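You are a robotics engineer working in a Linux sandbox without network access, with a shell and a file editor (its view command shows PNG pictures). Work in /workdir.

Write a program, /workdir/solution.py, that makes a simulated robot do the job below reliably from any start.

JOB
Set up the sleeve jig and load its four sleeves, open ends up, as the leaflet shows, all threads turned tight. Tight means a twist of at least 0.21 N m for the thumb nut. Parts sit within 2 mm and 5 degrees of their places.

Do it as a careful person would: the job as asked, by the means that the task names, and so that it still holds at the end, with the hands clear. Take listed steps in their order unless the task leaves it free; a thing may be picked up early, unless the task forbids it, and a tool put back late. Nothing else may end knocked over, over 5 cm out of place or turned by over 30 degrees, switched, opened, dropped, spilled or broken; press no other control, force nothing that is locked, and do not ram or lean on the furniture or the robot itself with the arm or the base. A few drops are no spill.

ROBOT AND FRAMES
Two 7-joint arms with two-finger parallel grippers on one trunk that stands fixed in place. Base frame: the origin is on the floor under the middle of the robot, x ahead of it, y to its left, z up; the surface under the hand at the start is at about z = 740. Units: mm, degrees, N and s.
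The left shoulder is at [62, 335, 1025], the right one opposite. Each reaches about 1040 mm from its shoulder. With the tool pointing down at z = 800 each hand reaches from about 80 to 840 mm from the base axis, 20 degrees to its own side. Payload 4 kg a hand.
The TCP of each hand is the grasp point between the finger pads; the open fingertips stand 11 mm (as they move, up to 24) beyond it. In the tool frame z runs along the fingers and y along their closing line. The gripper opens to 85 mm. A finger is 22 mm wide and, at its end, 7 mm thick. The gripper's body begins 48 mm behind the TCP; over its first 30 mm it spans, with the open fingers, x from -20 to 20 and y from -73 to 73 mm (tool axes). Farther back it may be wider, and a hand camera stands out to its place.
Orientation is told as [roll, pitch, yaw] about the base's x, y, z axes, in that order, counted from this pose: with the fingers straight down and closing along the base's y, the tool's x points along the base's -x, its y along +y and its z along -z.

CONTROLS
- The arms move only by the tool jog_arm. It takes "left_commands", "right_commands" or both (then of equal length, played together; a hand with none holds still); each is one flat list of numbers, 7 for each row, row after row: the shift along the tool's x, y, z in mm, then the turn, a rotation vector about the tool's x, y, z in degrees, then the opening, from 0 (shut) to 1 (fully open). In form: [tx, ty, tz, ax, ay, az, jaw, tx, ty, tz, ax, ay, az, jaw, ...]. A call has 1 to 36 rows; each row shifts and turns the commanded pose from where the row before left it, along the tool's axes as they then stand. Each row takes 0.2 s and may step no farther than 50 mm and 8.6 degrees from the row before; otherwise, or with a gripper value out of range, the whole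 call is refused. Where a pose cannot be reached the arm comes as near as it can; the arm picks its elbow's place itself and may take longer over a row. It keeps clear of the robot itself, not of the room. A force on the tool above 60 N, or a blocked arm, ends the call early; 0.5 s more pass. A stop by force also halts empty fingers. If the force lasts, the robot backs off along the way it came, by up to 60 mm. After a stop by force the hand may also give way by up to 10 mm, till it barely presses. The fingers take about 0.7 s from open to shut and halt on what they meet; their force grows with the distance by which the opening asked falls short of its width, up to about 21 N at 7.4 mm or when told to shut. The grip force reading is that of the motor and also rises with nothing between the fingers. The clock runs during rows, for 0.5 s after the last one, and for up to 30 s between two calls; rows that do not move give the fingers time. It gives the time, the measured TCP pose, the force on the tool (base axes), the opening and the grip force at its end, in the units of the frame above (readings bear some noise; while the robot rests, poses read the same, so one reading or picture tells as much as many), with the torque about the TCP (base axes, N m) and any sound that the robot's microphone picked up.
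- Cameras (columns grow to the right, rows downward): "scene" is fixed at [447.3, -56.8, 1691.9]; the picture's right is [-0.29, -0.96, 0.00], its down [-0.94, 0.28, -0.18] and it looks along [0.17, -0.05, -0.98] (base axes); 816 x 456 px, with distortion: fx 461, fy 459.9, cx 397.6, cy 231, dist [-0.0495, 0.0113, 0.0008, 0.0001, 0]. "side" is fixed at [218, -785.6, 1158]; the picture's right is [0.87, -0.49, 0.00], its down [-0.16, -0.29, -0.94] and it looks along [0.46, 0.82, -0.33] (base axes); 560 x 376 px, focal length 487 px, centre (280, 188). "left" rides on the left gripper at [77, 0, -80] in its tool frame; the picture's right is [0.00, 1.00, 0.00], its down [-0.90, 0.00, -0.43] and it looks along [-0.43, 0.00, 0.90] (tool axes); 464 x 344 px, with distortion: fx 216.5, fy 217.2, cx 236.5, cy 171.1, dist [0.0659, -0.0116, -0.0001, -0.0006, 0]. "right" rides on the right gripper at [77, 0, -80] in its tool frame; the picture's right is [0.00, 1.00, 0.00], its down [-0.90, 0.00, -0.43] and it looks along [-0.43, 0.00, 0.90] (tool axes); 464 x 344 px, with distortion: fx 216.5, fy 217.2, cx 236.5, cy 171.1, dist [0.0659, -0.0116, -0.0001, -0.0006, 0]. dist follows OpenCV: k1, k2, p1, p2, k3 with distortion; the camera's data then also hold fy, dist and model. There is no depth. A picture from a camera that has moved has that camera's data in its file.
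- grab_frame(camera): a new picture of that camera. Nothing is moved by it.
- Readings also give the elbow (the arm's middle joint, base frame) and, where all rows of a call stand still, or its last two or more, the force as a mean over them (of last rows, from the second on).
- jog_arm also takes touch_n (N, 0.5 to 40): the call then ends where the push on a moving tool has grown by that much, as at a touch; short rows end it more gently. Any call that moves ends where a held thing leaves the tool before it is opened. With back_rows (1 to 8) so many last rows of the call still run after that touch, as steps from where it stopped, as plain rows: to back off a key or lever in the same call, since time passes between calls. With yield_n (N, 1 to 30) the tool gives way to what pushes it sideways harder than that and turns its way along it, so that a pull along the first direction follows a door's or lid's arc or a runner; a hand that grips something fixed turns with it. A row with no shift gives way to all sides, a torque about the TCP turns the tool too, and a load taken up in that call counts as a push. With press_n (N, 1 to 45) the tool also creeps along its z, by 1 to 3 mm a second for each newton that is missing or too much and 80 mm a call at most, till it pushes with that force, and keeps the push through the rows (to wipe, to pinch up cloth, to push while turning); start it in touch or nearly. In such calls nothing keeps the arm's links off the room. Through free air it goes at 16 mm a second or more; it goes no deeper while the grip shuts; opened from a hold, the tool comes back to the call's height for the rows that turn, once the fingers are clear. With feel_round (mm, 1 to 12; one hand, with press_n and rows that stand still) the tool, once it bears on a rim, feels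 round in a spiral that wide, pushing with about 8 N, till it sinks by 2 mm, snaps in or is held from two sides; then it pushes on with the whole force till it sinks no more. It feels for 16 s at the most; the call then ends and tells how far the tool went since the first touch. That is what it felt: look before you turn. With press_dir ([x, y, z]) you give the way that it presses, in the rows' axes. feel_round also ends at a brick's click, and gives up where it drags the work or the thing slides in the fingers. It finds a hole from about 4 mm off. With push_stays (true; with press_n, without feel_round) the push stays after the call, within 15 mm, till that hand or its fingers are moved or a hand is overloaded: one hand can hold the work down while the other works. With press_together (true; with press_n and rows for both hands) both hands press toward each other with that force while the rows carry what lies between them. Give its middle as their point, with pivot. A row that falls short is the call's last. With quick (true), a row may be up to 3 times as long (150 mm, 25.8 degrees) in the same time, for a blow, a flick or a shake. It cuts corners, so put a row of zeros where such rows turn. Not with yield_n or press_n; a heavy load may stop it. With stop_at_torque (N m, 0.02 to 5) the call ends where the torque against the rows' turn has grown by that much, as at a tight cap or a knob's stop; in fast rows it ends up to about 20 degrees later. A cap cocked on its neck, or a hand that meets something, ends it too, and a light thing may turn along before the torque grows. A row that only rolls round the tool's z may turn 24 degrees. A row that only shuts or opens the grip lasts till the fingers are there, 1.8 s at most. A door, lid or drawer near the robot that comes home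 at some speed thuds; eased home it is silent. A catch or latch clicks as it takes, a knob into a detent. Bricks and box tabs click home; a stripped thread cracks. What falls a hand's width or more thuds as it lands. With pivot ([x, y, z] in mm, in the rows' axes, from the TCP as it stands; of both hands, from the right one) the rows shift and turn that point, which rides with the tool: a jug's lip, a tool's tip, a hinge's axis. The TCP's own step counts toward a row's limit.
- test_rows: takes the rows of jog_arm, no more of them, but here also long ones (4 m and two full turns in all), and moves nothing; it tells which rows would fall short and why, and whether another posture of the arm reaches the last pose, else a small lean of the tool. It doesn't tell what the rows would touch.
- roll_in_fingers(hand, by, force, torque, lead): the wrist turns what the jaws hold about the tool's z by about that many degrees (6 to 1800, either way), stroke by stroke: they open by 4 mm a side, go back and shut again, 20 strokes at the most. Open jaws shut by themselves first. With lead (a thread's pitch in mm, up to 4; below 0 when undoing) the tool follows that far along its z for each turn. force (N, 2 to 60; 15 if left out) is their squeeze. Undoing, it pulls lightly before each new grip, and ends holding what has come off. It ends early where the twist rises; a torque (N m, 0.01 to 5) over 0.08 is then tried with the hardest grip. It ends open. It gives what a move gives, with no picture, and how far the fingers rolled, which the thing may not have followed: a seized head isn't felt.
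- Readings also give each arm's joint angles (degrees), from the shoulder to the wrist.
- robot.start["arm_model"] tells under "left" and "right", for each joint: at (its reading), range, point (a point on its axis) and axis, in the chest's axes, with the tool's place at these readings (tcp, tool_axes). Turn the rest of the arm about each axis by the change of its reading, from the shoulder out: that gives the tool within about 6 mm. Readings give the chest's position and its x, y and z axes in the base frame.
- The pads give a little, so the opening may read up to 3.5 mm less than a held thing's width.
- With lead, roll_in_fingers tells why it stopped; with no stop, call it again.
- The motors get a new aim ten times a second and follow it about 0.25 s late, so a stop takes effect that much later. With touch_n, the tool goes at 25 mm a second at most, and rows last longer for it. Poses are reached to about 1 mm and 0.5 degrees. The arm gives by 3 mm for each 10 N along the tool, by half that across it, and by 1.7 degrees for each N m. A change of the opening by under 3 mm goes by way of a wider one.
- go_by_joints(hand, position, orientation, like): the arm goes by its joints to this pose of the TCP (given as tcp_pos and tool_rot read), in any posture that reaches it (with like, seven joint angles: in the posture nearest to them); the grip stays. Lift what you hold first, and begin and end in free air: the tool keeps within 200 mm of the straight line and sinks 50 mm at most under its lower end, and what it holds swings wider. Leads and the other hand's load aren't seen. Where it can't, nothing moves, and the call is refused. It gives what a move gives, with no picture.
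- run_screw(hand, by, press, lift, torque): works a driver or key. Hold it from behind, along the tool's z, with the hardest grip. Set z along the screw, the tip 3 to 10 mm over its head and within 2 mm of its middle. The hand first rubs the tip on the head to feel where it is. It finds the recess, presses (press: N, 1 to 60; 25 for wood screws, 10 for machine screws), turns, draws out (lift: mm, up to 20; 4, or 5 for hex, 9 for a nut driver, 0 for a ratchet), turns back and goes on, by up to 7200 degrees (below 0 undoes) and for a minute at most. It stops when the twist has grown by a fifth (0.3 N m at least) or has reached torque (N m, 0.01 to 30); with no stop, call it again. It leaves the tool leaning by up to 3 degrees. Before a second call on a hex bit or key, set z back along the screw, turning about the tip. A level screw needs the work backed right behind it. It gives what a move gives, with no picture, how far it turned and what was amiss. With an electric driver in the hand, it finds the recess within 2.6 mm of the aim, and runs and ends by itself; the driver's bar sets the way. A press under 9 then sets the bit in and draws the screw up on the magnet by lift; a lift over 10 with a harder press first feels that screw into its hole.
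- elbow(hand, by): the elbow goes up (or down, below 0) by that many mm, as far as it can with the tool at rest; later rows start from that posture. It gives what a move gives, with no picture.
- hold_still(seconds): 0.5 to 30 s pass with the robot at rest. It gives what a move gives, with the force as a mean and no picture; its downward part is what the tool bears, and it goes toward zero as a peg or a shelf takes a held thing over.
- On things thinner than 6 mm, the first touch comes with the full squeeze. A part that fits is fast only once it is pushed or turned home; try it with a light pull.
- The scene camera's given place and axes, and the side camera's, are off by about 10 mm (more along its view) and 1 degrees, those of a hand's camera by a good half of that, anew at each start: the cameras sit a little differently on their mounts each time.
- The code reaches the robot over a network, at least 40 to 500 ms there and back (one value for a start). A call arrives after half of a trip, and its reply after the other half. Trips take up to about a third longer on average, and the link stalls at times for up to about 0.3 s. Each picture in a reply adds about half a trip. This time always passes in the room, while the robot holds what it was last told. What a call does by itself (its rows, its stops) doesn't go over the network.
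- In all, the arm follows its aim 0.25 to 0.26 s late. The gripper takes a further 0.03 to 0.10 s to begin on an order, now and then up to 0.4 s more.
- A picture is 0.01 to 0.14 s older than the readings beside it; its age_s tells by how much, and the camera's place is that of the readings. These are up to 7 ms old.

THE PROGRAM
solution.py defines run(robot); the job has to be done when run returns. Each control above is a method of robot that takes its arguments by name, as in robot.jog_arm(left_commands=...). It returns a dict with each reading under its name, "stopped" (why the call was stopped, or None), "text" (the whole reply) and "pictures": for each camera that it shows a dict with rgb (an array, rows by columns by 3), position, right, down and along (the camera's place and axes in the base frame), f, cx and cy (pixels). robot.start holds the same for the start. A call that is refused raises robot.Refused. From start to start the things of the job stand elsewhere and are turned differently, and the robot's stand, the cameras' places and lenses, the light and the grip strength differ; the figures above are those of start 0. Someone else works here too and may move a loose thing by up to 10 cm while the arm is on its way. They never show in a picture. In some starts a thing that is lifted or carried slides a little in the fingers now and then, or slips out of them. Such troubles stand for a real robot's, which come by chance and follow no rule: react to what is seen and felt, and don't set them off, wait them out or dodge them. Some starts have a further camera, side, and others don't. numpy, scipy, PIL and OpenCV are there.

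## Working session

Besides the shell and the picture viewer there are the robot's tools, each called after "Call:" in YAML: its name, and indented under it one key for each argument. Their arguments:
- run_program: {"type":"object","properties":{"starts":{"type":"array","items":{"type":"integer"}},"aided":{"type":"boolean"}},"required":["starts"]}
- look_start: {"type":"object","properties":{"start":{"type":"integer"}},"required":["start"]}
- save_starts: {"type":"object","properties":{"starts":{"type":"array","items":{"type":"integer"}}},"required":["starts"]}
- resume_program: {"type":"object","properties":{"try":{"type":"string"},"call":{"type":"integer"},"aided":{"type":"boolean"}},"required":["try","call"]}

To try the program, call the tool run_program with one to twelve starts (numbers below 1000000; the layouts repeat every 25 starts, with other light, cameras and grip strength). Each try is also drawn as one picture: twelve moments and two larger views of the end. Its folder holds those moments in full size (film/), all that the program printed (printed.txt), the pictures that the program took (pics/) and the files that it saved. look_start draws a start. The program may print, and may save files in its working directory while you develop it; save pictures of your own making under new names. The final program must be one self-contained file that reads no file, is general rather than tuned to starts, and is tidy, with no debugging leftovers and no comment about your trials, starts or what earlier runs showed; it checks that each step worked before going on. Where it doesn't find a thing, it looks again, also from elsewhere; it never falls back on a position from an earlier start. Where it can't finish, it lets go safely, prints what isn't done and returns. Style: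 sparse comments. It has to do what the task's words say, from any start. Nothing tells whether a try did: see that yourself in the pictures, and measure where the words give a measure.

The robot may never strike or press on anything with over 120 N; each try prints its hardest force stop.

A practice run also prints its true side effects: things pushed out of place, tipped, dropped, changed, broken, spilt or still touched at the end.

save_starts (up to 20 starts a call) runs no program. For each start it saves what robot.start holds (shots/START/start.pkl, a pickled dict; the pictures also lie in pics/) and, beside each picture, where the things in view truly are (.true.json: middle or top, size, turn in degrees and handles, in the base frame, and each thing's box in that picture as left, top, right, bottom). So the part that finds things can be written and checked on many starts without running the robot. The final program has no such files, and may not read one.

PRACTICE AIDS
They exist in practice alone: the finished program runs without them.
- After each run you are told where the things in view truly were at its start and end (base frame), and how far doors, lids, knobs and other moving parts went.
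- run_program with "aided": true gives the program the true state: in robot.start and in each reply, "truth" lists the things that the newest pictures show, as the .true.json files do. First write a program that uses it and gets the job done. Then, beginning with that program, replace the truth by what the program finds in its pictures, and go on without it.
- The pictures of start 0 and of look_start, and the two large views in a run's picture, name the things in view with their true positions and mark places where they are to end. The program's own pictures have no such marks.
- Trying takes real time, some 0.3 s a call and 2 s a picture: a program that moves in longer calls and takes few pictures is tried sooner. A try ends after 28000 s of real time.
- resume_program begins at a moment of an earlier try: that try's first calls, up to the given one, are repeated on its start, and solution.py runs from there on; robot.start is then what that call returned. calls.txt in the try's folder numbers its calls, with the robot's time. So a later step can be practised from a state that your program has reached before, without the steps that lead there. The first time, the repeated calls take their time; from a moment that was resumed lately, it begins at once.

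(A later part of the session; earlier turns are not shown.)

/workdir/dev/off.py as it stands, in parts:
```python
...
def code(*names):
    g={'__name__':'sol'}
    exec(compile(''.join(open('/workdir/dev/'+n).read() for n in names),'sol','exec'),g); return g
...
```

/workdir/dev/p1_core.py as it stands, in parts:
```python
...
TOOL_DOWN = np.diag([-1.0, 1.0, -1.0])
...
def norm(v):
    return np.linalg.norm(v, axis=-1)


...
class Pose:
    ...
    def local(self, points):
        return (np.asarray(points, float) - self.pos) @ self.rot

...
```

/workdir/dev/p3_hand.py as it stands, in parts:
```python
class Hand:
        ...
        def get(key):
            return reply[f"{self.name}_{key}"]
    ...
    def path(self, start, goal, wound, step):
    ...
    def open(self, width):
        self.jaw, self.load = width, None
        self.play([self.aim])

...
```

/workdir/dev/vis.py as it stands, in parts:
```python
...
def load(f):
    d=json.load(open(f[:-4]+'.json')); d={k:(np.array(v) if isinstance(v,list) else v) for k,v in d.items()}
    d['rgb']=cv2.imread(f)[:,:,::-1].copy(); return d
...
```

```bash
cd /workdir; cat runs/010_start5/printed.txt | cut -c1-220 | head -120
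```

```text
[14 36] calibrated right [ 3.1  0.  -0.7 -0.  -0.3  0.1] [ 604.8 -220.5  785. ] 0.04 0.76
[25 70] calibrated left [ 5.2 -5.9 14.7  0.2 -0.4  0. ] [ 605.1 -221.2  784.4] -0.05 0.82
[25 70] holder [   9.7 -225.3  -19. ] 0.84 leaflet [220.   -0.2 -42. ]
[25 70] hole aluminium sleeve 0.56 0.0
[25 70] hole copper sleeve 0.53 0.61
[25 70] hole copper sleeve 0.36 0.59
[25 70] hole aluminium sleeve 0.51 0.0
[25 70] noticed thumb nut [572.9  -3.6 748. ] 0.86
[25 70] noticed blue nest [740.9 -39.2 753. ] 0.76
[25 70] noticed thumb nut [671.2 125.4 748. ] 0.76
[25 70] noticed blue nest [522.3  -7.9 753. ] 0.73
[25 70] noticed red nest [473.1 -89.7 753. ] 0.7
[25 70] noticed red nest [ 503.1 -160.3  753. ] 0.65
[25 70] bridge [ 740.  -221.2  758.4] [ 0.1 -1.6  0.1] 0.71
[25 70] ----- blue nest 74 mm left of the middle
[25 70] grip plan left [519.9  -7.3 778.9] -15.0 [-2.6 -9.7  0. ] (22.0, 40) 12.31 slant 10.0
[27 95] examined blue nest [522.6  -8.9 752.9] [-0.  0.  1.] 0.68 0.99 1.08 truth-est [-0.6  0.9  0.1] tilt 0 yaw 126.0
[33 109] held blue nest [ 0.2 -0.5 -0.7] [-0.  -0.4  0. ] 0.3 truth-est [0.5 0.5 0.1] tilt 1 yaw 126.0 jig [-0.  -0.1 -0. ] -0.07 0.61
[39 119] gap 1.01 [ 0.2 -0.2 -0.4]
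[42 122] seated? blue nest 74 mm left of the middle [-0.1 -0.4 -0.1] 0.78 1.0 truth-est [-0.   1.6  0.7] tilt 0 yaw 126.0
[42 122] ----- red nest 30 mm left of the middle
[42 122] grip plan left [ 505.5 -161.   778.9] -14.99 [ 2.6  9.7 -0. ] (22.0, 40) 11.44 slant 10.0
[44 126] examined red nest [ 503.3 -161.4  752.9] [-0.  0.  1.] 0.79 0.81 1.25 truth-est [-0.3  1.4  0.1] tilt 0 yaw -32.0
[50 142] held red nest [-0.2  0.2  1.2] [ 0.  -0.3  0. ] 0.8 truth-est [ 0.8 -0.1  1.3] tilt 0 yaw 102.0 jig [-0.2  0.4 -0. ] -0.06 0.85
[56 152] gap -0.91 [0.9 0.  0.3]
[59 155] seated? red nest 30 mm left of the middle [0.  0.  0.3] 0.75 1.0 truth-est [-0.2  1.1  0.2] tilt 0 yaw 103.0
[59 155] ----- blue nest 30 mm right of the middle
[59 155] grip plan left [737.4 -35.7 779.7] 134.99 [-14.2 -14.2   0. ] (22.0, 40) 22.42 slant 20.0
[61 159] examined blue nest [740.9 -39.9 752.9] [-0.  0.  1.] 0.76 0.89 0.1 truth-est [0.1 0.9 0.1] tilt 0 yaw -60.0
blue nest 30 mm right of the middle: the blue nest is not as it was seen
[63 163] ----- blue nest 30 mm right of the middle
[65 166] noticed blue nest [741.  -40.3 753. ] 0.77
[65 166] grip plan left [739.7 -35.6 779.7] 105.0 [-19.3  -5.2   0. ] (22.0, 40) 22.52 slant 20.0
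[67 170] examined blue nest [741.1 -40.  752.9] [-0. -0.  1.] 0.88 0.79 0.16 truth-est [-0.1  1.   0.1] tilt 0 yaw -60.0
blue nest 30 mm right of the middle: the blue nest is not as it was seen
[69 174] ----- blue nest 30 mm right of the middle
[71 177] noticed blue nest [740.5 -40.4 753. ] 0.69
[71 177] grip plan left [735.5 -40.4 779.7] 0.0 [  0. -20.   0.] (22.0, 40) 26.34 slant 20.0
[73 183] examined blue nest [740.4 -40.3 752.9] [-0. -0.  1.] 0.61 1.0 0.96 truth-est [0.6 1.3 0.1] tilt 0 yaw -60.0
[79 196] held blue nest [-3.9 -1.   2.3] [-0.   0.3  0. ] 0.65 truth-est [-3.   2.5  1.7] tilt 1 yaw -90.0 jig [ 0.5 -0.4  0.1] -0.09 0.71
[81 201] gap 0.82 [ 2.3 -1.8  0. ]
[84 204] seated? blue nest 30 mm right of the middle [-0.  -0.1  0.1] 0.54 1.0 truth-est [-0.   1.2  0.4] tilt 0 yaw -90.0
[84 204] ----- red nest 74 mm right of the middle
[84 204] grip plan right [473.2 -89.7 777.4] -45.0 [-0.   0.1  0. ] (22.0, 40) 16.59 slant 0.0
[87 215] examined red nest [473.1 -88.8 752.9] [0. 0. 1.] 0.7 0.83 1.11 truth-est [-0.1  0.8  0.1] tilt 0 yaw 47.0
[93 228] held red nest [-0.9 -0.4  0.5] [-0.1 -0.4 -0. ] 0.72 truth-est [-0.5  1.1  1. ] tilt 0 yaw 17.0 jig [-0.2 -0.1  0. ] -0.0 0.76
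[95 233] gap -0.41 [-0.6 -1.5  0.8]
[98 237] seated? red nest 74 mm right of the middle [-0.1  0.   0.1] 0.71 1.0 truth-est [ 0.3  0.5 -0.1] tilt 0 yaw 17.0
[98 237] ----- guide bridge
[98 237] grip plan right [ 740.  -221.2  776.8] -89.88 [ 0.1  0.  -0. ] (30.0, 48) 4.73 slant 1.64
[100 240] examined guide bridge [ 739.9 -218.7  759.3] [-0.  0.  1.] 0.63 1.0 None truth-est [ 0.1 -1.3 -0.3] tilt 0 yaw -90.0
[106 253] held guide bridge [-0.5  0.1 -0.3] [0.6 0.3 0. ] 0.66 truth-est [-0.1 -0.6 -0.9] tilt 1 yaw -90.0 jig [ 0.1  0.  -0. ] 0.06 0.77
[109 260] gap 0.75 [ 0.4 -0.7  0.6]
[112 263] seated? guide bridge [-0.6  0.   0.9] 0.75 1.0 truth-est [-0.2  0.5 -0.9] tilt 0 yaw -90.0
[112 263] ----- thumb nut 128 mm left of the middle
[112 263] grip plan right [572.9  -3.6 765.3] -75.0 [-0. -0.  0.] (28.0, 46) 21.02 slant 0.0
[114 270] examined thumb nut [572.6  -3.5 747.9] [-0.  0.  1.] 0.73 1.0 None truth-est [0.4 0.5 0.1] tilt 0 yaw -68.0
[120 283] held thumb nut [-2.8 -0.3  2.5] [ 0.  -0.3  0. ] 0.77 truth-est [0.4 3.6 3.1] tilt 0 yaw -83.0 jig [-0.1  0.1 -0. ] 0.05 0.87
thumb nut 128 mm left of the middle: the thumb nut has slid too far in the fingers
[121 286] set aside 0 [468.6   3.4 740. ] -75.0 [ 0.2  0.  -0. ]
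[127 299] ----- thumb nut 128 mm left of the middle
[127 299] grip plan right [468.6   3.4 765.3] -75.0 [ 0.  0. -0.] (28.0, 46) 19.21 slant 0.0
[129 303] examined thumb nut [468.7   5.3 748. ] [-0.  0.  1.] 0.69 1.0 None truth-est [0.3 0.7 0. ] tilt 0 yaw -68.0
[135 317] held thumb nut [-1.  -0.1  0.5] [-0.   0.9  0. ] 0.74 truth-est [0.3 0.9 0.6] tilt 0 yaw -83.0 jig [-0.1  0.3 -0. ] 0.04 0.84
[138 322] gap 5.65 [ 0.5 -0.2  0.3]
[142 396] rolled 970.0 [604.9 -92.2 847.4] False [0. 2. 3.]
[146 466] rolled 780.0 [604.9 -92.2 844.1] False [5. 2. 1.]
thumb nut 128 mm left of the middle: the right hand was stopped: stopped in row 2 (right hand): the torque grew by the amount asked; the commanded pose is now the measured one
[152 496] ----- thumb nut 128 mm left of the middle
[154 501] noticed thumb nut [ 656.8 -151.7  748. ] 0.37
[154 501] grip plan left [671.2 125.4 765.3] 45.0 [ 0.  0. -0.] (28.0, 46) 35.67 slant 0.0
[157 512] examined thumb nut [671.4 127.3 748. ] [-0. -0.  1.] 0.69 1.0 None truth-est [0.6 1.7 0. ] tilt 0 yaw -106.0
[163 526] held thumb nut [-1.  -0.5  0.7] [-0.   0.8  0. ] 0.83 truth-est [-0.7  0.3  0.9] tilt 1 yaw -61.0 jig [ 0.   0.4 -0. ] -0.05 0.94
[169 535] gap 12.59 [-5.8  3.3 22.4]
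[170 536] gap 12.59 [-4.9  3.5 22.4]
[172 539] held thumb nut [-5.5  0.1  1.5] [-0. -8. -0.] 0.54 truth-est [-0.4 -4.9  4.8] tilt 1 yaw -61.0 jig [ 0.1  0.4 -0. ] -0.05 0.94
thumb nut 128 mm left of the middle: the thumb nut has slid too far in the fingers
[173 541] set aside 0 [468.6   3.4 740. ] 90.0 [-7.4 -0.1  0. ]
[179 555] ----- thumb nut 128 mm left of the middle
[179 555] grip plan left [468.6   3.4 765.3] 90.0 [-0. -0.  0.] (28.0, 46) 19.35 slant 0.0
[181 559] examined thumb nut [469.2  -2.1 747.9] [-0. -0.  1.] 0.78 1.0 None truth-est [-0.2  1.1  0.1] tilt 0 yaw -62.0
[187 572] held thumb nut [-2.5 -0.1  1.9] [ 0.  -0.1 -0. ] 0.86 truth-est [ 0.  -1.3  1.8] tilt 0 yaw -62.0 jig [-0.1  0.4  0. ] -0.05 0.98
thumb nut 128 mm left of the middle: the thumb nut has slid too far in the fingers
[188 574] set aside 0 [468.6   3.4 740. ] 90.0 [ 0.1  0.  -0. ]
[194 589] ----- thumb nut 128 mm left of the middle
[194 589] grip plan left [468.6   3.4 765.3] 90.0 [ 0. -0.  0.] (28.0, 46) 19.21 slant 0.0
[196 593] examined thumb nut [467.6   0.7 747.9] [0. 0. 1.] 0.77 1.0 None truth-est [-0.6  1.3  0.1] tilt 0 yaw -62.0
[202 607] held thumb nut [-0.8 -0.4  0.6] [-0.1  1.   0. ] 0.74 truth-est [-0.3  1.1  0.8] tilt 0 yaw -62.0 jig [-0.1  0.3 -0. ] -0.05 0.92
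[208 615] gap 15.15 [-0.1  6.2 25.7]
[209 616] gap 15.15 [ 0.2  6.4 25.3]
[211 618] held thumb nut [-0.8  0.2 -0.2] [-0.   0.3 -0. ] 0.8 truth-est [-0.8 -0.1  1.2] tilt 1 yaw -63.0 jig [-0.   0.4 -0. ] -0.05 0.96
[217 627] gap 14.83 [-6.6 -3.  24.9]
[218 628] gap 14.83 [-6.3 -3.2 24.4]
[220 647] gap 15.83 [0.6 1.  1.5]
[221 649] gap 15.63 [-0.5  0.6  1.9]
[223 650] held thumb nut [-0.7 -0.2 -0.4] [-0.1  0.2  0. ] 0.86 truth-est [-0.8 -0.4  1.3] tilt 1 yaw -66.0 jig [0.1 0.3 0. ] -0.05 0.98
thumb nut 128 mm left of the middle: the thumb nut has slid too far in the fingers
[224 652] set aside 0 [468.6   3.4 740. ] 90.0 [ 1.4 -0.2  0. ]
[230 667] ----- thumb nut 128 mm left of the middle
[230 667] grip plan left [468.6   3.4 765.3] 90.0 [ 0. -0.  0.] (28.0, 46) 19.23 slant 0.0
[232 671] examined thumb nut [468.5   3.1 747.9] [ 0. -0.  1.] 0.72 1.0 None truth-est [-0.5  0.9  0.1] tilt 0 yaw -64.0
[238 685] held thumb nut [-2.  -0.3  1.9] [-0.2 -0.1  0. ] 0.82 truth-est [-0.7 -1.1  2.7] tilt 1 yaw -65.0 jig [ 0.   0.2 -0. ] -0.05 0.98
[244 693] gap 13.6 [-1.7  6.4 23.7]
[245 695] gap 13.6 [-1.1  6.1 23.3]
[247 697] held thumb nut [-0.4 -0.2 -1. ] [-0.1 -0.3 -0. ] 0.82 truth-est [-0.7 -0.2  1.4] tilt 1 yaw -65.0 jig [ 0.1  0.3 -0. ] -0.05 0.96
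[253 706] gap 14.24 [-6.9 -2.1 25. ]
[254 707] gap 14.24 [-6.2 -2.4 24.6]
[256 725] gap 14.84 [-0.6  0.1 -0.1]
[257 727] gap 14.84 [0.2 0.9 0. ]
[259 729] held thumb nut [-0.4  0.1 -0.8] [-0.1  0.1 -0. ] 0.86 truth-est [-0.7 -1.2  2.2] tilt 1 yaw -69.0 jig [0.1 0.5 0. ] -0.05 0.91
thumb nut 128 mm left of the middle: the thumb nut has slid too far in the fingers
[260 731] set aside 0 [468.6   3.4 740. ] 90.0 [-0.2 -0.3  0. ]
[266 746] ----- thumb nut 128 mm left of the middle
[266 746] grip plan left [468.6   3.4 765.3] 90.0 [ 0. -0.  0.] (28.0, 46) 19.2 slant 0.0
[268 750] examined thumb nut [468.6   0.8 747.9] [ 0. -0.  1.] 0.77 1.0 None truth-est [0.4 1.2 0.1] tilt 0 yaw -67.0
[274 764] held thumb nut [-0.7 -0.3  0.5] [-0.1  0.7  0. ] 0.77 truth-est [0.  0.5 0.5] tilt 0 yaw -67.0 jig [-0.   0.4 -0. ] -0.05 0.96
[280 772] gap 13.91 [-2.7  1.  23.6]
[281 773] gap 13.91 [-1.8  1.3 23.8]
[283 776] held thumb nut [ 0.2 -0.3 -2.1] [-0.1  1.4  0. ] 0.83 truth-est [-0.7  0.5  1. ] tilt 1 yaw -72.0 jig [ 0.1  0.2 -0. ] -0.05 0.92
[289 784] gap 15.36 [-4.1  0.8 27.2]
```

```bash
cd /workdir; cat runs/010_start8/printed.txt | cut -c1-220 | head -60; ls runs/010_start8; sed -n 127,140p runs/010_start8/calls.log | cut -c1-250
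```

```text
[13 28] calibrated right [ 0.2 -3.5 10.7 -0.7  0.4 -0.2] [ 654.7 -169.1  784.7] 0.04 0.83
[24 61] calibrated left [-3.1 -3.3  7.   0.5 -0.1  0.3] [ 654.4 -168.5  784.3] 0.03 0.85
[24 61] holder [  10.  -225.5  -18.9] 0.84 leaflet [216.    5.9 -42. ]
[24 61] hole aluminium sleeve 0.55 0.0
[24 61] hole copper sleeve 0.61 0.74
[24 61] hole copper sleeve 0.59 0.76
[24 61] hole aluminium sleeve 0.52 0.0
[24 61] noticed blue nest [663.6  63.8 752.7] 0.86
[24 61] noticed thumb nut [521.3 211.2 747.7] 0.86
[24 61] noticed thumb nut [ 834.  -194.2  747.8] 0.83
[24 61] noticed blue nest [517.7 -71.2 752.7] 0.79
[24 61] noticed red nest [452.5  -4.7 752.7] 0.64
[24 61] noticed red nest [575.7 172.4 752.7] 0.56
[24 61] bridge [752.3 -83.1 753.4] [  2.2 -41.    5.7] 0.66
[24 61] ----- blue nest 74 mm left of the middle
[24 61] grip plan left [520.1 -71.9 778.7] -15.0 [ 2.6  9.7 -0. ] (22.0, 40) 11.81 slant 10.0
[26 86] examined blue nest [517.7 -70.8 752.7] [-0.  0.  1.] 0.76 0.97 1.02 truth-est [ 0.3 -1.2  0.3] tilt 0 yaw 46.0
[32 100] held blue nest [-3.2 -0.1  0.8] [-0.  -1.2 -0. ] 0.8 truth-est [ 1.5 -2.4  2. ] tilt 1 yaw -179.0 jig [-0.1 -0.   0. ] 0.02 0.83
[34 104] gap 9.63 [-0.6  0.5 -0.4]
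[35 105] gap 9.13 [-0.1  0.7  0.7]
[36 107] gap 9.43 [-1.9  0.7  0.9]
[38 109] held blue nest [-0.1 -0.1 -0.4] [-0.1  0.5 -0. ] 0.84 truth-est [ 1.2 -1.7  1.7] tilt 1 yaw -179.0 jig [-0.1  0.1  0. ] 0.04 0.79
[40 112] gap 10.19 [-0.1  0.9 -0.6]
[41 114] gap 9.79 [-0.8  0.2  0.4]
[43 119] gap -0.61 [ 0.4 -0.2  0. ]
[46 122] seated? blue nest 74 mm left of the middle [-0.1 -0.1 -0.2] 0.75 1.0 truth-est [ 0.7 -1.4  0.9] tilt 0 yaw -180.0
[46 122] ----- red nest 30 mm left of the middle
[46 122] grip plan left [453.2  -7.1 778.7] 105.0 [ 9.6  2.6 -0. ] (22.0, 40) 12.54 slant 10.0
[48 126] examined red nest [452.5  -4.2 752.7] [ 0. -0.  1.] 0.82 0.72 1.67 truth-est [ 0.5 -0.8  0.3] tilt 0 yaw 70.0
[54 139] held red nest [-0.1  1.   1.8] [ 0.1  0.4 -0. ] 0.79 truth-est [-1.3 -0.2  1.8] tilt 0 yaw -50.0 jig [ 0.7 -0.2 -0. ] 0.02 0.73
[60 148] gap -1.23 [1.7 0.7 4.1]
[63 151] seated? red nest 30 mm left of the middle [-0.  -0.1  0.2] 0.72 1.0 truth-est [ 0.6 -1.4  0.5] tilt 0 yaw -50.0
[63 151] ----- blue nest 30 mm right of the middle
[63 151] grip plan left [658.7  63.8 779.5] 0.01 [  0.1 -20.    0. ] (22.0, 40) 22.31 slant 20.0
[65 155] examined blue nest [664.   63.9 752.6] [-0. -0.  1.] 0.74 1.0 0.84 truth-est [ 0.  -0.9  0.4] tilt 0 yaw 175.0
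blue nest 30 mm right of the middle: the blue nest slipped out of the fingers
[70 166] ----- blue nest 30 mm right of the middle
[78 185] inspected blue nest [664.6  51.  748.1] [664.7  49.4 751. ] [-0. -1.  0.] 0.53 truth-est [ 0.3 -0.4  0. ] tilt 90 yaw 179.0
[78 185] ends [np.float64(0.14491906762123108), np.float64(-0.0244937464594841)]
[80 194] ends [np.float64(0.23181509992899282), np.float64(-0.0244937464594841)]
[83 203] ends [np.float64(0.23181509992899282), np.float64(-0.018313704344163944)]
[83 203] rests [664.7  49.4 750.7] [-0. -1.  0.] truth-est [ 0.3 -0.4  0.3] tilt 90 yaw 179.0
[83 203] grip plan left [664.7  49.4 765.1] -90.93 [-0.  0.  0.] (22.0, 40) 314.79 slant 90.0
[85 210] examined blue nest [664.4  49.6 750.7] [-0. -1.  0.] 0.77 1.0 None truth-est [ 0.6 -0.6  0.3] tilt 90 yaw 179.0
[90 218] set aside 90 [490.6  -1.2 739.7] -160.04 [-1.2  3.3  0. ]
[94 228] ----- blue nest 30 mm right of the middle
[94 228] grip plan left [465.8 -10.2 763.9] -160.0 [ 18.5 -50.7   0. ] (22.0, 40) 101.63 slant 36.0
[96 234] examined blue nest [490.7   1.1 750.7] [-0.9 -0.4  0. ] 0.6 1.0 None truth-est [ 1.3 -1.1  0.3] tilt 90 yaw 110.0
[103 252] held blue nest [ 0.5  0.7 -0.4] [-0.   0.3  0. ] 0.4 truth-est [ 1.  -0.4 -1.3] tilt 2 yaw -138.0 jig [ 0.6 -0.3  0. ] 0.02 0.73
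[109 259] gap 1.82 [-0.1 -1.6  1.5]
[112 262] seated? blue nest 30 mm right of the middle [-0.  -0.   0.4] 0.64 1.0 truth-est [ 0.6 -1.5  0.3] tilt 0 yaw -138.0
[112 262] ----- red nest 74 mm right of the middle
[112 262] grip plan right [573.3 173.  778.7] -15.0 [-2.6 -9.6  0. ] (22.0, 40) 29.14 slant 10.0
[115 274] examined red nest [577.2 171.8 752.7] [-0. -0.  1.] 0.86 0.85 1.13 truth-est [-0.2 -0.8  0.3] tilt 0 yaw -76.0
[121 287] held red nest [-1.1  0.2  0.9] [-0.1  0.1  0. ] 0.88 truth-est [-1.1  0.5  0.9] tilt 0 yaw -106.0 jig [ 0.2 -0.3  0. ] -0.02 0.75
[124 292] gap -0.63 [ 1.  -0.5  0.5]
[127 295] seated? red nest 74 mm right of the middle [-0.3 -0.3  0.3] 0.66 1.0 truth-est [ 0.5 -0.7 -0.1] tilt 0 yaw -106.0
[127 295] ----- guide bridge
[127 295] grip plan right [747.8 -80.9 773.1] -86.11 [-10.1 -20.9   0. ] (30.0, 36) 198.18 slant 24.11
[129 303] examined guide bridge [752.8 -83.5 753.9] [-0.6 -0.1  0.8] 0.71 1.0 None truth-est [ 0.2 -0.5  0.1] tilt 42 yaw -84.0
calls.log
calls.txt
film
film.png
log.pkl
pics
printed.txt
solution.py
127 r grab_frame 
128 303.4 r jog_  [725.3 -70.5 832.6] [20.5 -11.4 -88.0] F [0.4 0.9 -0.8] Tz 0.01 o 35.8 j7 41.5 
129 r grab_frame 
130 304.9 r jog_  [737.1 -76.2 802.6] [20.3 -11.0 -88.0] F [-0.1 0.7 0.4] Tz 0.04 o 35.8 j7 41.3 
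131 307.6 r jog_ {'touch_n': 5} [748.4 -80.9 775.6] [20.1 -11.0 -88.0] F [0.2 0.5 0.0] Tz -0.02 o 35.8 j7 42.0 {'stopped': 'stopped in row 10 (right hand): the force on the tool changed by as much as was asked; the commanded pose now '}
132 308.7 r jog_  [744.3 -80.2 781.1] [19.4 -11.0 -88.2] F [-10.1 -2.1 8.1] Tz -0.15 o 11.2 j7 42.5 
133 310.6 r jog_  [742.6 -80.8 780.6] [19.1 -10.9 -88.2] F [0.5 0.2 0.4] Tz -0.02 o 19.5 j7 42.5 
134 312.6 r jog_  [738.5 -77.0 825.1] [20.1 -11.0 -87.9] F [0.5 0.2 -0.3] Tz 0.02 o 19.5 j7 43.5 
135 314.8 r jog_  [682.3 -97.3 975.4] [0.2 0.0 -90.0] F [0.8 -0.8 0.0] Tz 0.01 o 85.3 j7 61.4 
136 r grab_frame 
137 324.3 r jog_  [330.1 -429.8 998.4] [0.1 0.1 -89.9] F [-0.5 0.0 -0.5] Tz 0.0 o 85.3 j7 109.2 
```

```bash
cd /workdir; cat > /tmp/t30.py <<'EOF'
import sys; sys.path.insert(0,'/workdir/dev')
from off import *
g=code('p1_core.py'); globals().update({k:v for k,v in g.items() if k[0]!='_'})
def pose(rep,h): return Pose(rep[h+'_tcp_pos'],Rotation.from_euler('xyz',rep[h+'_tool_rot'],degrees=True).as_matrix()@TOOL_DOWN)
for run in sys.argv[1:]:
    try: log=pickle.load(open(f'/workdir/runs/{run}/log.pkl','rb'))
    except Exception as e: print(run,e); continue
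    print(run); last=log[0][2]; truth=None; hold={}
    for n,(name,k,rep) in enumerate(log):
        if 'left_tcp_pos' in rep: last=rep
        t=rep.get('truth'); t=t and (t['things'] if isinstance(t,dict) else t)
        for h in ('left','right'):
            c=k.get(h+'_commands')
            if c and c[-1]==0 and h not in hold and truth:
                p=pose(last,h); q=min(truth,key=lambda q:norm(q['centre']-p([0,0,18])))
                hold[h]=(q['name'],p.local(q['centre']),q['tilt'],n,last[h+'_opening'])
            if c and c[-1]>0: hold.pop(h,None)
            if name=='grab_frame' and k['camera']==h and h in hold and t:
                p=pose(last,h); nm,l0,t0,n0,o0=hold[h]
                qs=[q for q in t if q['name']==nm]
                if qs:
                    q=min(qs,key=lambda q:norm(q['centre']-p([0,0,18])))
                    print('  ',n0,n,h[0],nm,'at grasp',l0.round(1),'moved',(p.local(q['centre'])-l0).round(1),'tilt',t0,q['tilt'],'open',o0,last[h+'_opening'])
        if name=='grab_frame' and t: truth=t
EOF
python3 /tmp/t30.py 006_start0 007_start1 007_start10 007_start14 007_start8 008_start0 008_start1 010_start5 010_start8 | cut -c1-150
```

```text
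006_start0 [Errno 2] No such file or directory: '/workdir/runs/006_start0/log.pkl'
007_start1
007_start10
007_start14
007_start8
008_start0
   30 33 r blue nest at grasp [ 0.2  0.3 25.5] moved [-0.5 -0.6 -0.4] tilt 0 0 open 22.0 22.0
   66 69 r red nest at grasp [ 0.9  0.5 24.4] moved [ 0.2 -0.8  0.8] tilt 0 1 open 22.0 21.7
   83 86 r blue nest at grasp [ 2.4  0.4 26.3] moved [-0.2 -0.5  0.1] tilt 0 0 open 22.0 22.0
   108 111 r guide bridge at grasp [-1.2 -0.9 13.7] moved [0.3 0.8 0.3] tilt 0 2 open 30.1 30.1
   108 119 r guide bridge at grasp [-1.2 -0.9 13.7] moved [ 0.5  0.8 -0.8] tilt 0 4 open 30.1 30.1
   133 136 r thumb nut at grasp [-0.2 -0.1 17.3] moved [0.2 0.3 0.2] tilt 0 0 open 27.7 27.7
   150 153 r thumb nut at grasp [-0.2 -0.1 18.3] moved [-0.1  0.8 -0.4] tilt 0 1 open 27.9 27.9
   170 173 r aluminium sleeve at grasp [ 0.5 -0.3 39.1] moved [-0.6  0.6 -0.8] tilt 0 0 open 7.4 7.4
   185 188 r copper sleeve at grasp [ 0.4 -0.6 39.4] moved [ 0.2  0.7 -1.2] tilt 0 0 open 7.6 7.6
   200 203 r aluminium sleeve at grasp [ 1.5 -0.5 38.3] moved [-0.4  0.1 -0.4] tilt 0 0 open 7.7 7.7
   217 220 r copper sleeve at grasp [-0.  -0.6 38.9] moved [-0.8  0.7 -0.3] tilt 0 1 open 7.5 7.5
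008_start1
   30 33 l blue nest at grasp [-0.6 -0.8 24.7] moved [-0.2  1.2 -0.4] tilt 0 0 open 21.5 21.5
   53 56 l red nest at grasp [ 2.1  0.  25.8] moved [-0.2  0.3 -0.3] tilt 0 0 open 21.3 21.3
   69 72 r blue nest at grasp [ 0.4 -0.1 23.8] moved [-0.   0.3  0.3] tilt 0 0 open 21.8 21.8
   126 129 r guide bridge at grasp [-0.8 -0.3 14. ] moved [ 0.7 -0.2 -0.2] tilt 0 1 open 29.7 29.7
   141 144 r thumb nut at grasp [-1.1 -0.3 18.4] moved [-0.2  0.8 -0.6] tilt 0 0 open 27.0 27.0
   158 161 r thumb nut at grasp [ 0.5  0.4 18.3] moved [-0.7 -1.  -0.5] tilt 0 0 open 27.1 27.1
   177 180 r aluminium sleeve at grasp [-0.6 -0.7 40.1] moved [ 0.   0.9 -0.4] tilt 0 0 open 6.9 6.9
   177 189 r aluminium sleeve at grasp [-0.6 -0.7 40.1] moved [-0.3  0.6 -0.8] tilt 0 0 open 6.9 6.9
   204 207 r copper sleeve at grasp [ 0.4  0.1 39.8] moved [ 0.1 -0.4  0.3] tilt 0 0 open 7.4 7.4
   204 212 r copper sleeve at grasp [ 0.4  0.1 39.8] moved [ 0.1 -0.3 -0.2] tilt 0 1 open 7.4 7.4
   230 233 r aluminium sleeve at grasp [ 0.6  0.3 39.9] moved [ 0.2 -0.5 -1. ] tilt 0 0 open 7.0 7.0
   230 242 r aluminium sleeve at grasp [ 0.6  0.3 39.9] moved [-0.8  0.  -0.7] tilt 0 1 open 7.0 7.0
   230 254 r aluminium sleeve at grasp [ 0.6  0.3 39.9] moved [ 0.   0.3 -1.3] tilt 0 4 open 7.0 7.0
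   272 275 r copper sleeve at grasp [ 0.1  0.1 40.1] moved [-0.6 -0.2 -0.8] tilt 0 0 open 7.2 7.2
010_start5
   30 33 l blue nest at grasp [ 2.9  0.7 26.3] moved [-0.9 -0.5 -0.4] tilt 0 1 open 22.1 22.1
   47 50 l red nest at grasp [-1.2  1.2 26.9] moved [-0.1 -1.7 -0. ] tilt 0 0 open 22.1 22.1
   76 79 l blue nest at grasp [ 3.6  0.4 27.2] moved [-0.2 -0.7 -0.7] tilt 0 1 open 21.6 21.6
   90 93 r red nest at grasp [ 0.7  0.5 25.2] moved [-0.3 -1.1 -0.5] tilt 0 0 open 22.0 22.0
   103 106 r guide bridge at grasp [-2.1  0.1 19.8] moved [ 0.1 -0.1  0.3] tilt 0 1 open 30.2 30.2
   117 120 r thumb nut at grasp [-1.6  0.2 17.1] moved [ 0.4  0.  -0.6] tilt 0 0 open 27.4 27.4
   132 135 r thumb nut at grasp [ 2.1  1.5 17.4] moved [-0.7 -1.3 -0.1] tilt 0 0 open 27.8 27.8
   160 163 l thumb nut at grasp [-2.8  0.7 18.6] moved [ 0.4 -0.6 -0.2] tilt 0 1 open 28.3 28.3
   160 172 l thumb nut at grasp [-2.8  0.7 18.6] moved [-0.  -0.8 -2.7] tilt 0 1 open 28.3 28.3
   184 187 l thumb nut at grasp [-1.5 -0.7 17.3] moved [-0.2  0.5  0.2] tilt 0 0 open 28.2 28.2
   199 202 l thumb nut at grasp [-1.3  1.1 16.2] moved [-0.6 -1.2 -0.2] tilt 0 0 open 27.9 27.9
   199 211 l thumb nut at grasp [-1.3  1.1 16.2] moved [-0.3 -0.5 -0.7] tilt 0 1 open 27.9 27.6
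   199 223 l thumb nut at grasp [-1.3  1.1 16.2] moved [-0.7 -0.8 -1.2] tilt 0 1 open 27.9 27.6
   235 238 l thumb nut at grasp [-0.5 -0.1 16.5] moved [-0.   0.5 -0.7] tilt 0 1 open 27.8 27.8
   235 247 l thumb nut at grasp [-0.5 -0.1 16.5] moved [-1.3  0.3 -0.5] tilt 0 1 open 27.8 27.6
   235 259 l thumb nut at grasp [-0.5 -0.1 16.5] moved [-0.5  0.3 -2. ] tilt 0 1 open 27.8 27.6
   271 274 l thumb nut at grasp [-2.  -0.3 17.7] moved [ 0.  -0.   0.1] tilt 0 0 open 27.5 27.5
   271 283 l thumb nut at grasp [-2.  -0.3 17.7] moved [ 0.2  0.5 -2.6] tilt 0 1 open 27.5 27.0
   271 295 l thumb nut at grasp [-2.  -0.3 17.7] moved [-0.5  0.6 -2.6] tilt 0 1 open 27.5 27.0
   307 310 l thumb nut at grasp [-1.2 -1.1 17.7] moved [-0.2  1.2 -0.3] tilt 0 0 open 27.0 27.0
   307 319 l thumb nut at grasp [-1.2 -1.1 17.7] moved [ 0.1  1.2 -2.2] tilt 0 1 open 27.0 27.0
   307 331 l thumb nut at grasp [-1.2 -1.1 17.7] moved [-0.1  1.7 -2.6] tilt 0 1 open 27.0 27.0
   343 346 l thumb nut at grasp [-1.   1.5 18.1] moved [-0.1 -1.7 -0.8] tilt 0 0 open 26.8 26.8
   343 355 l thumb nut at grasp [-1.   1.5 18.1] moved [-0.5 -1.1 -1.9] tilt 0 0 open 26.8 26.8
010_start8
   29 32 l blue nest at grasp [-1.5 -0.8 25.5] moved [ 0.4  0.7 -0.2] tilt 0 1 open 21.5 21.5
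   29 38 l blue nest at grasp [-1.5 -0.8 25.5] moved [-0.5  0.5 -0.4] tilt 0 1 open 21.5 21.5
   51 54 l red nest at grasp [ 2.7 -1.1 25.1] moved [-0.   1.5  0.3] tilt 0 0 open 21.5 21.5
   88 90 l blue nest at grasp [-0.3 -0.1 14.4] moved [-0.9  0.5 -0.2] tilt 90 90 open 21.6 21.6
   99 103 l blue nest at grasp [ 6.   2.4 28.6] moved [-0.3 -1.8  0.7] tilt 90 2 open 21.6 21.6
   118 121 r red nest at grasp [ 3.2 -0.1 25.7] moved [-0.1 -0.2  0.1] tilt 0 0 open 21.5 21.5
```

```bash
cd /workdir; grep -n -B3 -A1 -i "left the\|slipp\|thud" runs/*/calls.log | cut -c1-330 | head -60; grep -n "roll" runs/010_start5/calls.log | cut -c1-420; sed -n 139,153p runs/010_start5/calls.log | cut -c1-200
```

```text
runs/008_start0/calls.log-55-55 148.3 r jog_  [726.3 43.7 779.6] [-0.1 -20.0 -14.6] F [0.4 0.5 -0.1] Tz -0.01 o 40.1 j7 110.0 
runs/008_start0/calls.log-56-56 149.7 r jog_  [725.9 43.5 780.1] [-0.1 -20.0 -14.6] F [-0.4 -1.0 1.6] Tz -0.03 o 21.4 j7 109.9 
runs/008_start0/calls.log-57-57 152.1 r jog_  [726.6 43.8 819.3] [-0.1 -20.0 -14.6] F [0.2 0.6 -0.5] Tz -0.01 o 21.4 j7 111.9 
runs/008_start0/calls.log:58:58 155.6 r jog_  [627.5 -102.8 862.4] [0.3 -20.3 -3.2] F [0.5 -1.5 0.4] Tz 0.08 o 0.0 j7 106.9 {'stopped': 'stopped in row 12 (right hand): the held thing left the tool; the commanded pose is now the measured one'}
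runs/008_start0/calls.log-59-59 156.8 r jog_  [627.0 -99.1 862.5] [0.4 -20.2 -3.1] F [1.7 -0.1 -0.2] Tz -0.02 o 8.2 j7 106.9 
--
runs/008_start1/calls.log-42-42 130.2 l jog_ {'touch_n': 5} [674.0 16.3 779.2] [0.1 -10.1 0.0] F [0.3 -0.3 -0.4] Tz 0.02 o 40.2 j7 128.0 
runs/008_start1/calls.log-43-43 131.7 l jog_  [674.0 16.3 779.3] [0.1 -10.1 0.0] F [-0.9 0.3 -0.3] Tz 0.01 o 21.7 j7 128.0 
runs/008_start1/calls.log-44-44 134.1 l jog_  [674.3 16.4 820.2] [0.1 -10.1 0.0] F [-0.2 -0.5 0.0] Tz 0.0 o 21.7 j7 129.6 
runs/008_start1/calls.log:45:45 138.1 l jog_  [560.7 -171.3 863.6] [0.0 -10.0 -0.1] F [-1.8 -1.0 0.6] Tz -0.04 o 0.2 j7 117.5 {'stopped': 'stopped in row 14 (left hand): the held thing left the tool; the commanded pose is now the measured one'}
runs/008_start1/calls.log-46-46 139.4 l jog_  [562.2 -169.7 863.1] [0.1 -10.1 0.0] F [-0.3 0.1 -0.1] Tz 0.0 o 8.1 j7 117.5 
--
runs/009_start22/calls.log-89-89 197.7 r jog_  [431.1 -65.0 777.1] [-0.2 -0.2 -60.0] F [0.3 -0.3 0.8] Tz 0.01 o 21.7 j7 48.4 
runs/009_start22/calls.log-90-90 200.0 r jog_  [430.0 -66.0 816.6] [-0.2 -0.2 -60.0] F [-0.5 0.3 -0.3] Tz 0.01 o 21.7 j7 51.2 
runs/009_start22/calls.log-91-91 203.5 r jog_  [474.3 19.9 879.5] [39.9 -0.1 -49.5] F [0.6 -0.6 -1.0] Tz -0.01 o 21.7 j7 35.6 
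runs/009_start22/calls.log:92:92 205.0 r jog_  [474.3 20.0 879.5] [39.9 -0.1 -49.5] F [0.3 -0.4 0.4] Tz -0.04 o 69.8 j7 35.6 {'heard': 'thud'}
runs/009_start22/calls.log-93-93 206.7 r jog_  [474.3 20.0 879.5] [39.9 -0.1 -49.5] F [0.1 -0.2 0.7] Tz 0.0 o 69.8 j7 35.6 
--
runs/009_start22/calls.log-98-98 217.1 r jog_  [500.0 -118.5 778.8] [-0.2 -0.1 -60.2] F [-0.7 -0.7 0.7] Tz -0.02 o 22.0 j7 58.1 
runs/009_start22/calls.log-99-99 219.4 r jog_  [499.7 -117.6 817.7] [-0.2 -0.1 -60.2] F [0.5 -0.2 -0.3] Tz 0.01 o 22.0 j7 60.4 
runs/009_start22/calls.log-100-100 222.0 r jog_  [561.4 -59.1 883.7] [10.1 0.0 -61.1] F [-0.3 -0.4 -0.4] Tz 0.0 o 22.0 j7 60.3 
runs/009_start22/calls.log:101:101 223.3 r jog_  [561.3 -59.1 883.6] [10.1 0.0 -61.1] F [-0.3 -0.2 -1.2] Tz -0.03 o 70.4 j7 60.3 {'heard': 'thud'}
runs/009_start22/calls.log-102-102 225.0 r jog_  [561.3 -59.1 883.6] [10.1 0.0 -61.1] F [0.1 0.1 0.2] Tz -0.04 o 70.4 j7 60.3 
--
runs/009_start4/calls.log-31-31 97.5 r jog_  [592.5 -425.0 817.8] [0.3 -0.1 -75.1] F [-0.1 -0.2 0.6] Tz 0.02 o 7.3 j7 84.1 
runs/009_start4/calls.log-32-32 99.8 r jog_  [593.1 -425.6 857.4] [0.1 0.1 -75.1] F [0.1 0.0 -0.9] Tz 0.01 o 7.3 j7 85.8 
runs/009_start4/calls.log-33-33 102.9 r jog_  [435.0 -320.8 901.9] [24.9 0.3 -87.8] F [-0.8 0.0 0.3] Tz -0.02 o 7.3 j7 45.8 
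runs/009_start4/calls.log:34:34 104.3 r jog_  [435.1 -320.7 901.8] [24.9 0.3 -87.8] F [-0.3 -1.2 0.3] Tz 0.0 o 70.0 j7 45.8 {'heard': 'thud'}
runs/009_start4/calls.log-35-35 106.0 r jog_  [435.1 -320.7 901.8] [24.9 0.3 -87.8] F [-0.3 0.9 0.0] Tz 0.01 o 70.0 j7 45.8 
--
runs/009_start4/calls.log-58-58 152.0 r jog_  [783.7 -145.7 779.4] [0.1 -10.1 -15.1] F [0.4 0.2 0.4] Tz 0.01 o 21.7 j7 132.1 
runs/009_start4/calls.log-59-59 154.2 r jog_  [784.8 -145.5 819.3] [0.1 -10.1 -15.1] F [0.0 0.6 0.3] Tz 0.04 o 21.7 j7 134.1 
runs/009_start4/calls.log-60-60 157.8 r jog_  [559.0 -159.1 883.0] [0.1 0.0 -70.7] F [0.1 0.1 0.0] Tz -0.01 o 21.7 j7 61.2 
runs/009_start4/calls.log:61:61 159.0 r jog_  [559.2 -159.2 884.0] [0.0 0.0 -70.7] F [-0.1 0.6 0.4] Tz 0.0 o 70.0 j7 61.3 {'heard': 'thud'}
runs/009_start4/calls.log-62-62 160.6 r jog_  [559.2 -159.3 883.9] [0.0 0.0 -70.7] F [-0.3 0.3 0.5] Tz 0.02 o 70.0 j7 61.3 
--
runs/009_start4/calls.log-91-91 222.0 r jog_  [742.1 115.9 779.0] [0.1 20.0 -149.9] F [-0.2 -0.1 -0.6] Tz -0.01 o 21.6 j7 -20.9 
runs/009_start4/calls.log-92-92 224.2 r jog_  [742.4 115.2 820.4] [0.1 20.0 -149.9] F [-0.8 0.7 -0.2] Tz 0.01 o 21.6 j7 -18.8 
runs/009_start4/calls.log-93-93 228.4 r jog_  [541.2 -99.6 882.3] [20.1 -0.2 -64.3] F [0.2 0.0 -0.1] Tz -0.01 o 21.6 j7 28.8 
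runs/009_start4/calls.log:94:94 229.6 r jog_  [541.2 -99.5 882.3] [20.1 -0.2 -64.3] F [-1.0 0.3 -1.5] Tz 0.03 o 69.8 j7 28.8 {'heard': 'thud'}
runs/009_start4/calls.log-95-95 231.2 r jog_  [541.2 -99.5 882.3] [20.1 -0.2 -64.3] F [1.1 -0.2 0.3] Tz 0.0 o 69.8 j7 28.8 
--
runs/010_start8/calls.log-67-67 159.1 l jog_ {'touch_n': 5} [659.2 64.0 779.6] [0.2 -20.0 -0.2] F [0.4 -1.1 -0.9] Tz 0.0 o 39.7 j7 110.3 
runs/010_start8/calls.log-68-68 160.3 l jog_  [659.4 63.5 779.8] [-0.4 -20.0 0.0] F [-0.5 0.0 0.7] Tz 0.03 o 22.0 j7 110.2 
runs/010_start8/calls.log-69-69 162.5 l jog_  [658.8 63.7 820.0] [-0.3 -20.0 0.0] F [-0.5 -0.2 -1.0] Tz -0.03 o 22.0 j7 113.6 
runs/010_start8/calls.log:70:70 166.5 l jog_  [653.5 -114.7 893.1] [-0.5 -19.1 -20.2] F [-0.7 -1.7 0.8] Tz 0.08 o 0.0 j7 139.1 {'stopped': 'stopped in row 15 (left hand): the held thing left the tool; the commanded pose is now the measured one'}
runs/010_start8/calls.log-71-71 171.4 l jog_  [591.5 -65.4 974.8] [-0.1 -0.1 90.2] F [0.4 0.6 -1.2] Tz 0.0 o 85.0 j7 45.3 
139:139 386.0 r roll {'by': 1800, 'lead': 1.25, 'torque': 0.32} [604.8 -92.1 847.6] [0.2 0.4 19.8] F [-0.5 0.0 0.2] Tz 0.0 o 40.7 j7 -164.2 {'fingers rolled': 970.0, 'strokes': 6}
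143:143 455.4 r roll {'by': 1800, 'lead': 1.25, 'torque': 0.32} [605.2 -92.0 844.2] [0.4 0.5 15.6] F [-1.2 -1.1 -0.1] Tz -0.03 o 40.8 j7 -167.0 {'fingers rolled': 780.0, 'strokes': 5}
147:147 489.0 r roll {'by': 1800, 'lead': 1.25, 'torque': 0.32} [604.8 -91.9 843.5] [0.4 0.1 169.5] F [0.2 0.3 0.2] Tz -0.02 o 40.6 j7 -33.3 {'stopped': 'the twist at the wrist rose to the torque asked for', 'fingers rolled': 63.0, 'strokes': 3}
139 386.0 r roll {'by': 1800, 'lead': 1.25, 'torque': 0.32} [604.8 -92.1 847.6] [0.2 0.4 19.8] F [-0.5 0.0 0.2] Tz 0.0 o 40.7 j7 -164.2 {'fingers rolled': 970.0, 'strokes': 6}
140 390.0 r jog_  [604.8 -92.4 847.5] [0.1 0.5 114.1] F [0.1 0.1 0.2] Tz -0.04 o 40.7 j7 -82.1 
141 391.4 r jog_  [605.1 -92.3 847.6] [0.1 0.5 114.1] F [0.9 0.3 0.3] Tz -0.08 o 27.3 j7 -82.1 
142 396.0 r jog_ {'stop_at_torque': 0.26} [604.9 -92.2 847.4] [-0.2 0.6 76.2] F [-0.7 0.6 -0.3] Tz 0.03 o 27.3 j7 -115.0 
143 455.4 r roll {'by': 1800, 'lead': 1.25, 'torque': 0.32} [605.2 -92.0 844.2] [0.4 0.5 15.6] F [-1.2 -1.1 -0.1] Tz -0.03 o 40.8 j7 -167.0 {'fingers rolled': 780.0, 'strokes': 5}
144 459.6 r jog_  [605.9 -92.7 844.2] [0.3 0.8 112.7] F [-0.2 -0.1 -1.0] Tz -0.03 o 40.8 j7 -82.7 
145 461.1 r jog_  [605.2 -92.2 844.3] [0.3 0.8 112.6] F [-2.6 -1.8 1.9] Tz 0.01 o 27.7 j7 -82.8 
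146 465.7 r jog_ {'stop_at_torque': 0.26} [604.9 -92.2 844.1] [-0.1 0.7 74.8] F [-2.7 -0.4 0.5] Tz 0.01 o 27.7 j7 -115.5 
147 489.0 r roll {'by': 1800, 'lead': 1.25, 'torque': 0.32} [604.8 -91.9 843.5] [0.4 0.1 169.5] F [0.2 0.3 0.2] Tz -0.02 o 40.6 j7 -33.3 {'stopped': 'the twist at the wrist rose to the torque asked fo
148 490.4 r jog_  [604.8 -91.9 843.6] [0.4 0.1 169.5] F [0.4 -0.7 -0.7] Tz -0.04 o 40.6 j7 -33.3 
149 491.8 r jog_  [604.8 -91.9 843.6] [0.3 0.1 169.5] F [-0.2 -0.6 -0.2] Tz 0.07 o 27.5 j7 -33.3 
150 493.0 r jog_ {'stop_at_torque': 0.26} [604.8 -91.9 843.6] [0.2 0.1 168.8] F [0.2 -0.1 0.4] Tz -0.15 o 27.5 j7 -33.8 {'stopped': 'stopped in row 2 (right hand): the torque grew by the amount asked;
151 494.2 r jog_  [604.8 -91.9 843.7] [0.2 0.2 169.1] F [-0.2 -0.5 -0.7] Tz 0.01 o 36.0 j7 -33.5 
152 496.4 r jog_  [605.2 -91.9 893.2] [0.2 0.2 169.1] F [-0.5 -1.3 0.4] Tz 0.0 o 36.0 j7 -33.6 
153 500.7 r jog_  [468.8 3.5 975.6] [0.2 0.0 -90.0] F [0.6 -0.3 -0.1] Tz -0.02 o 85.1 j7 40.2 
```

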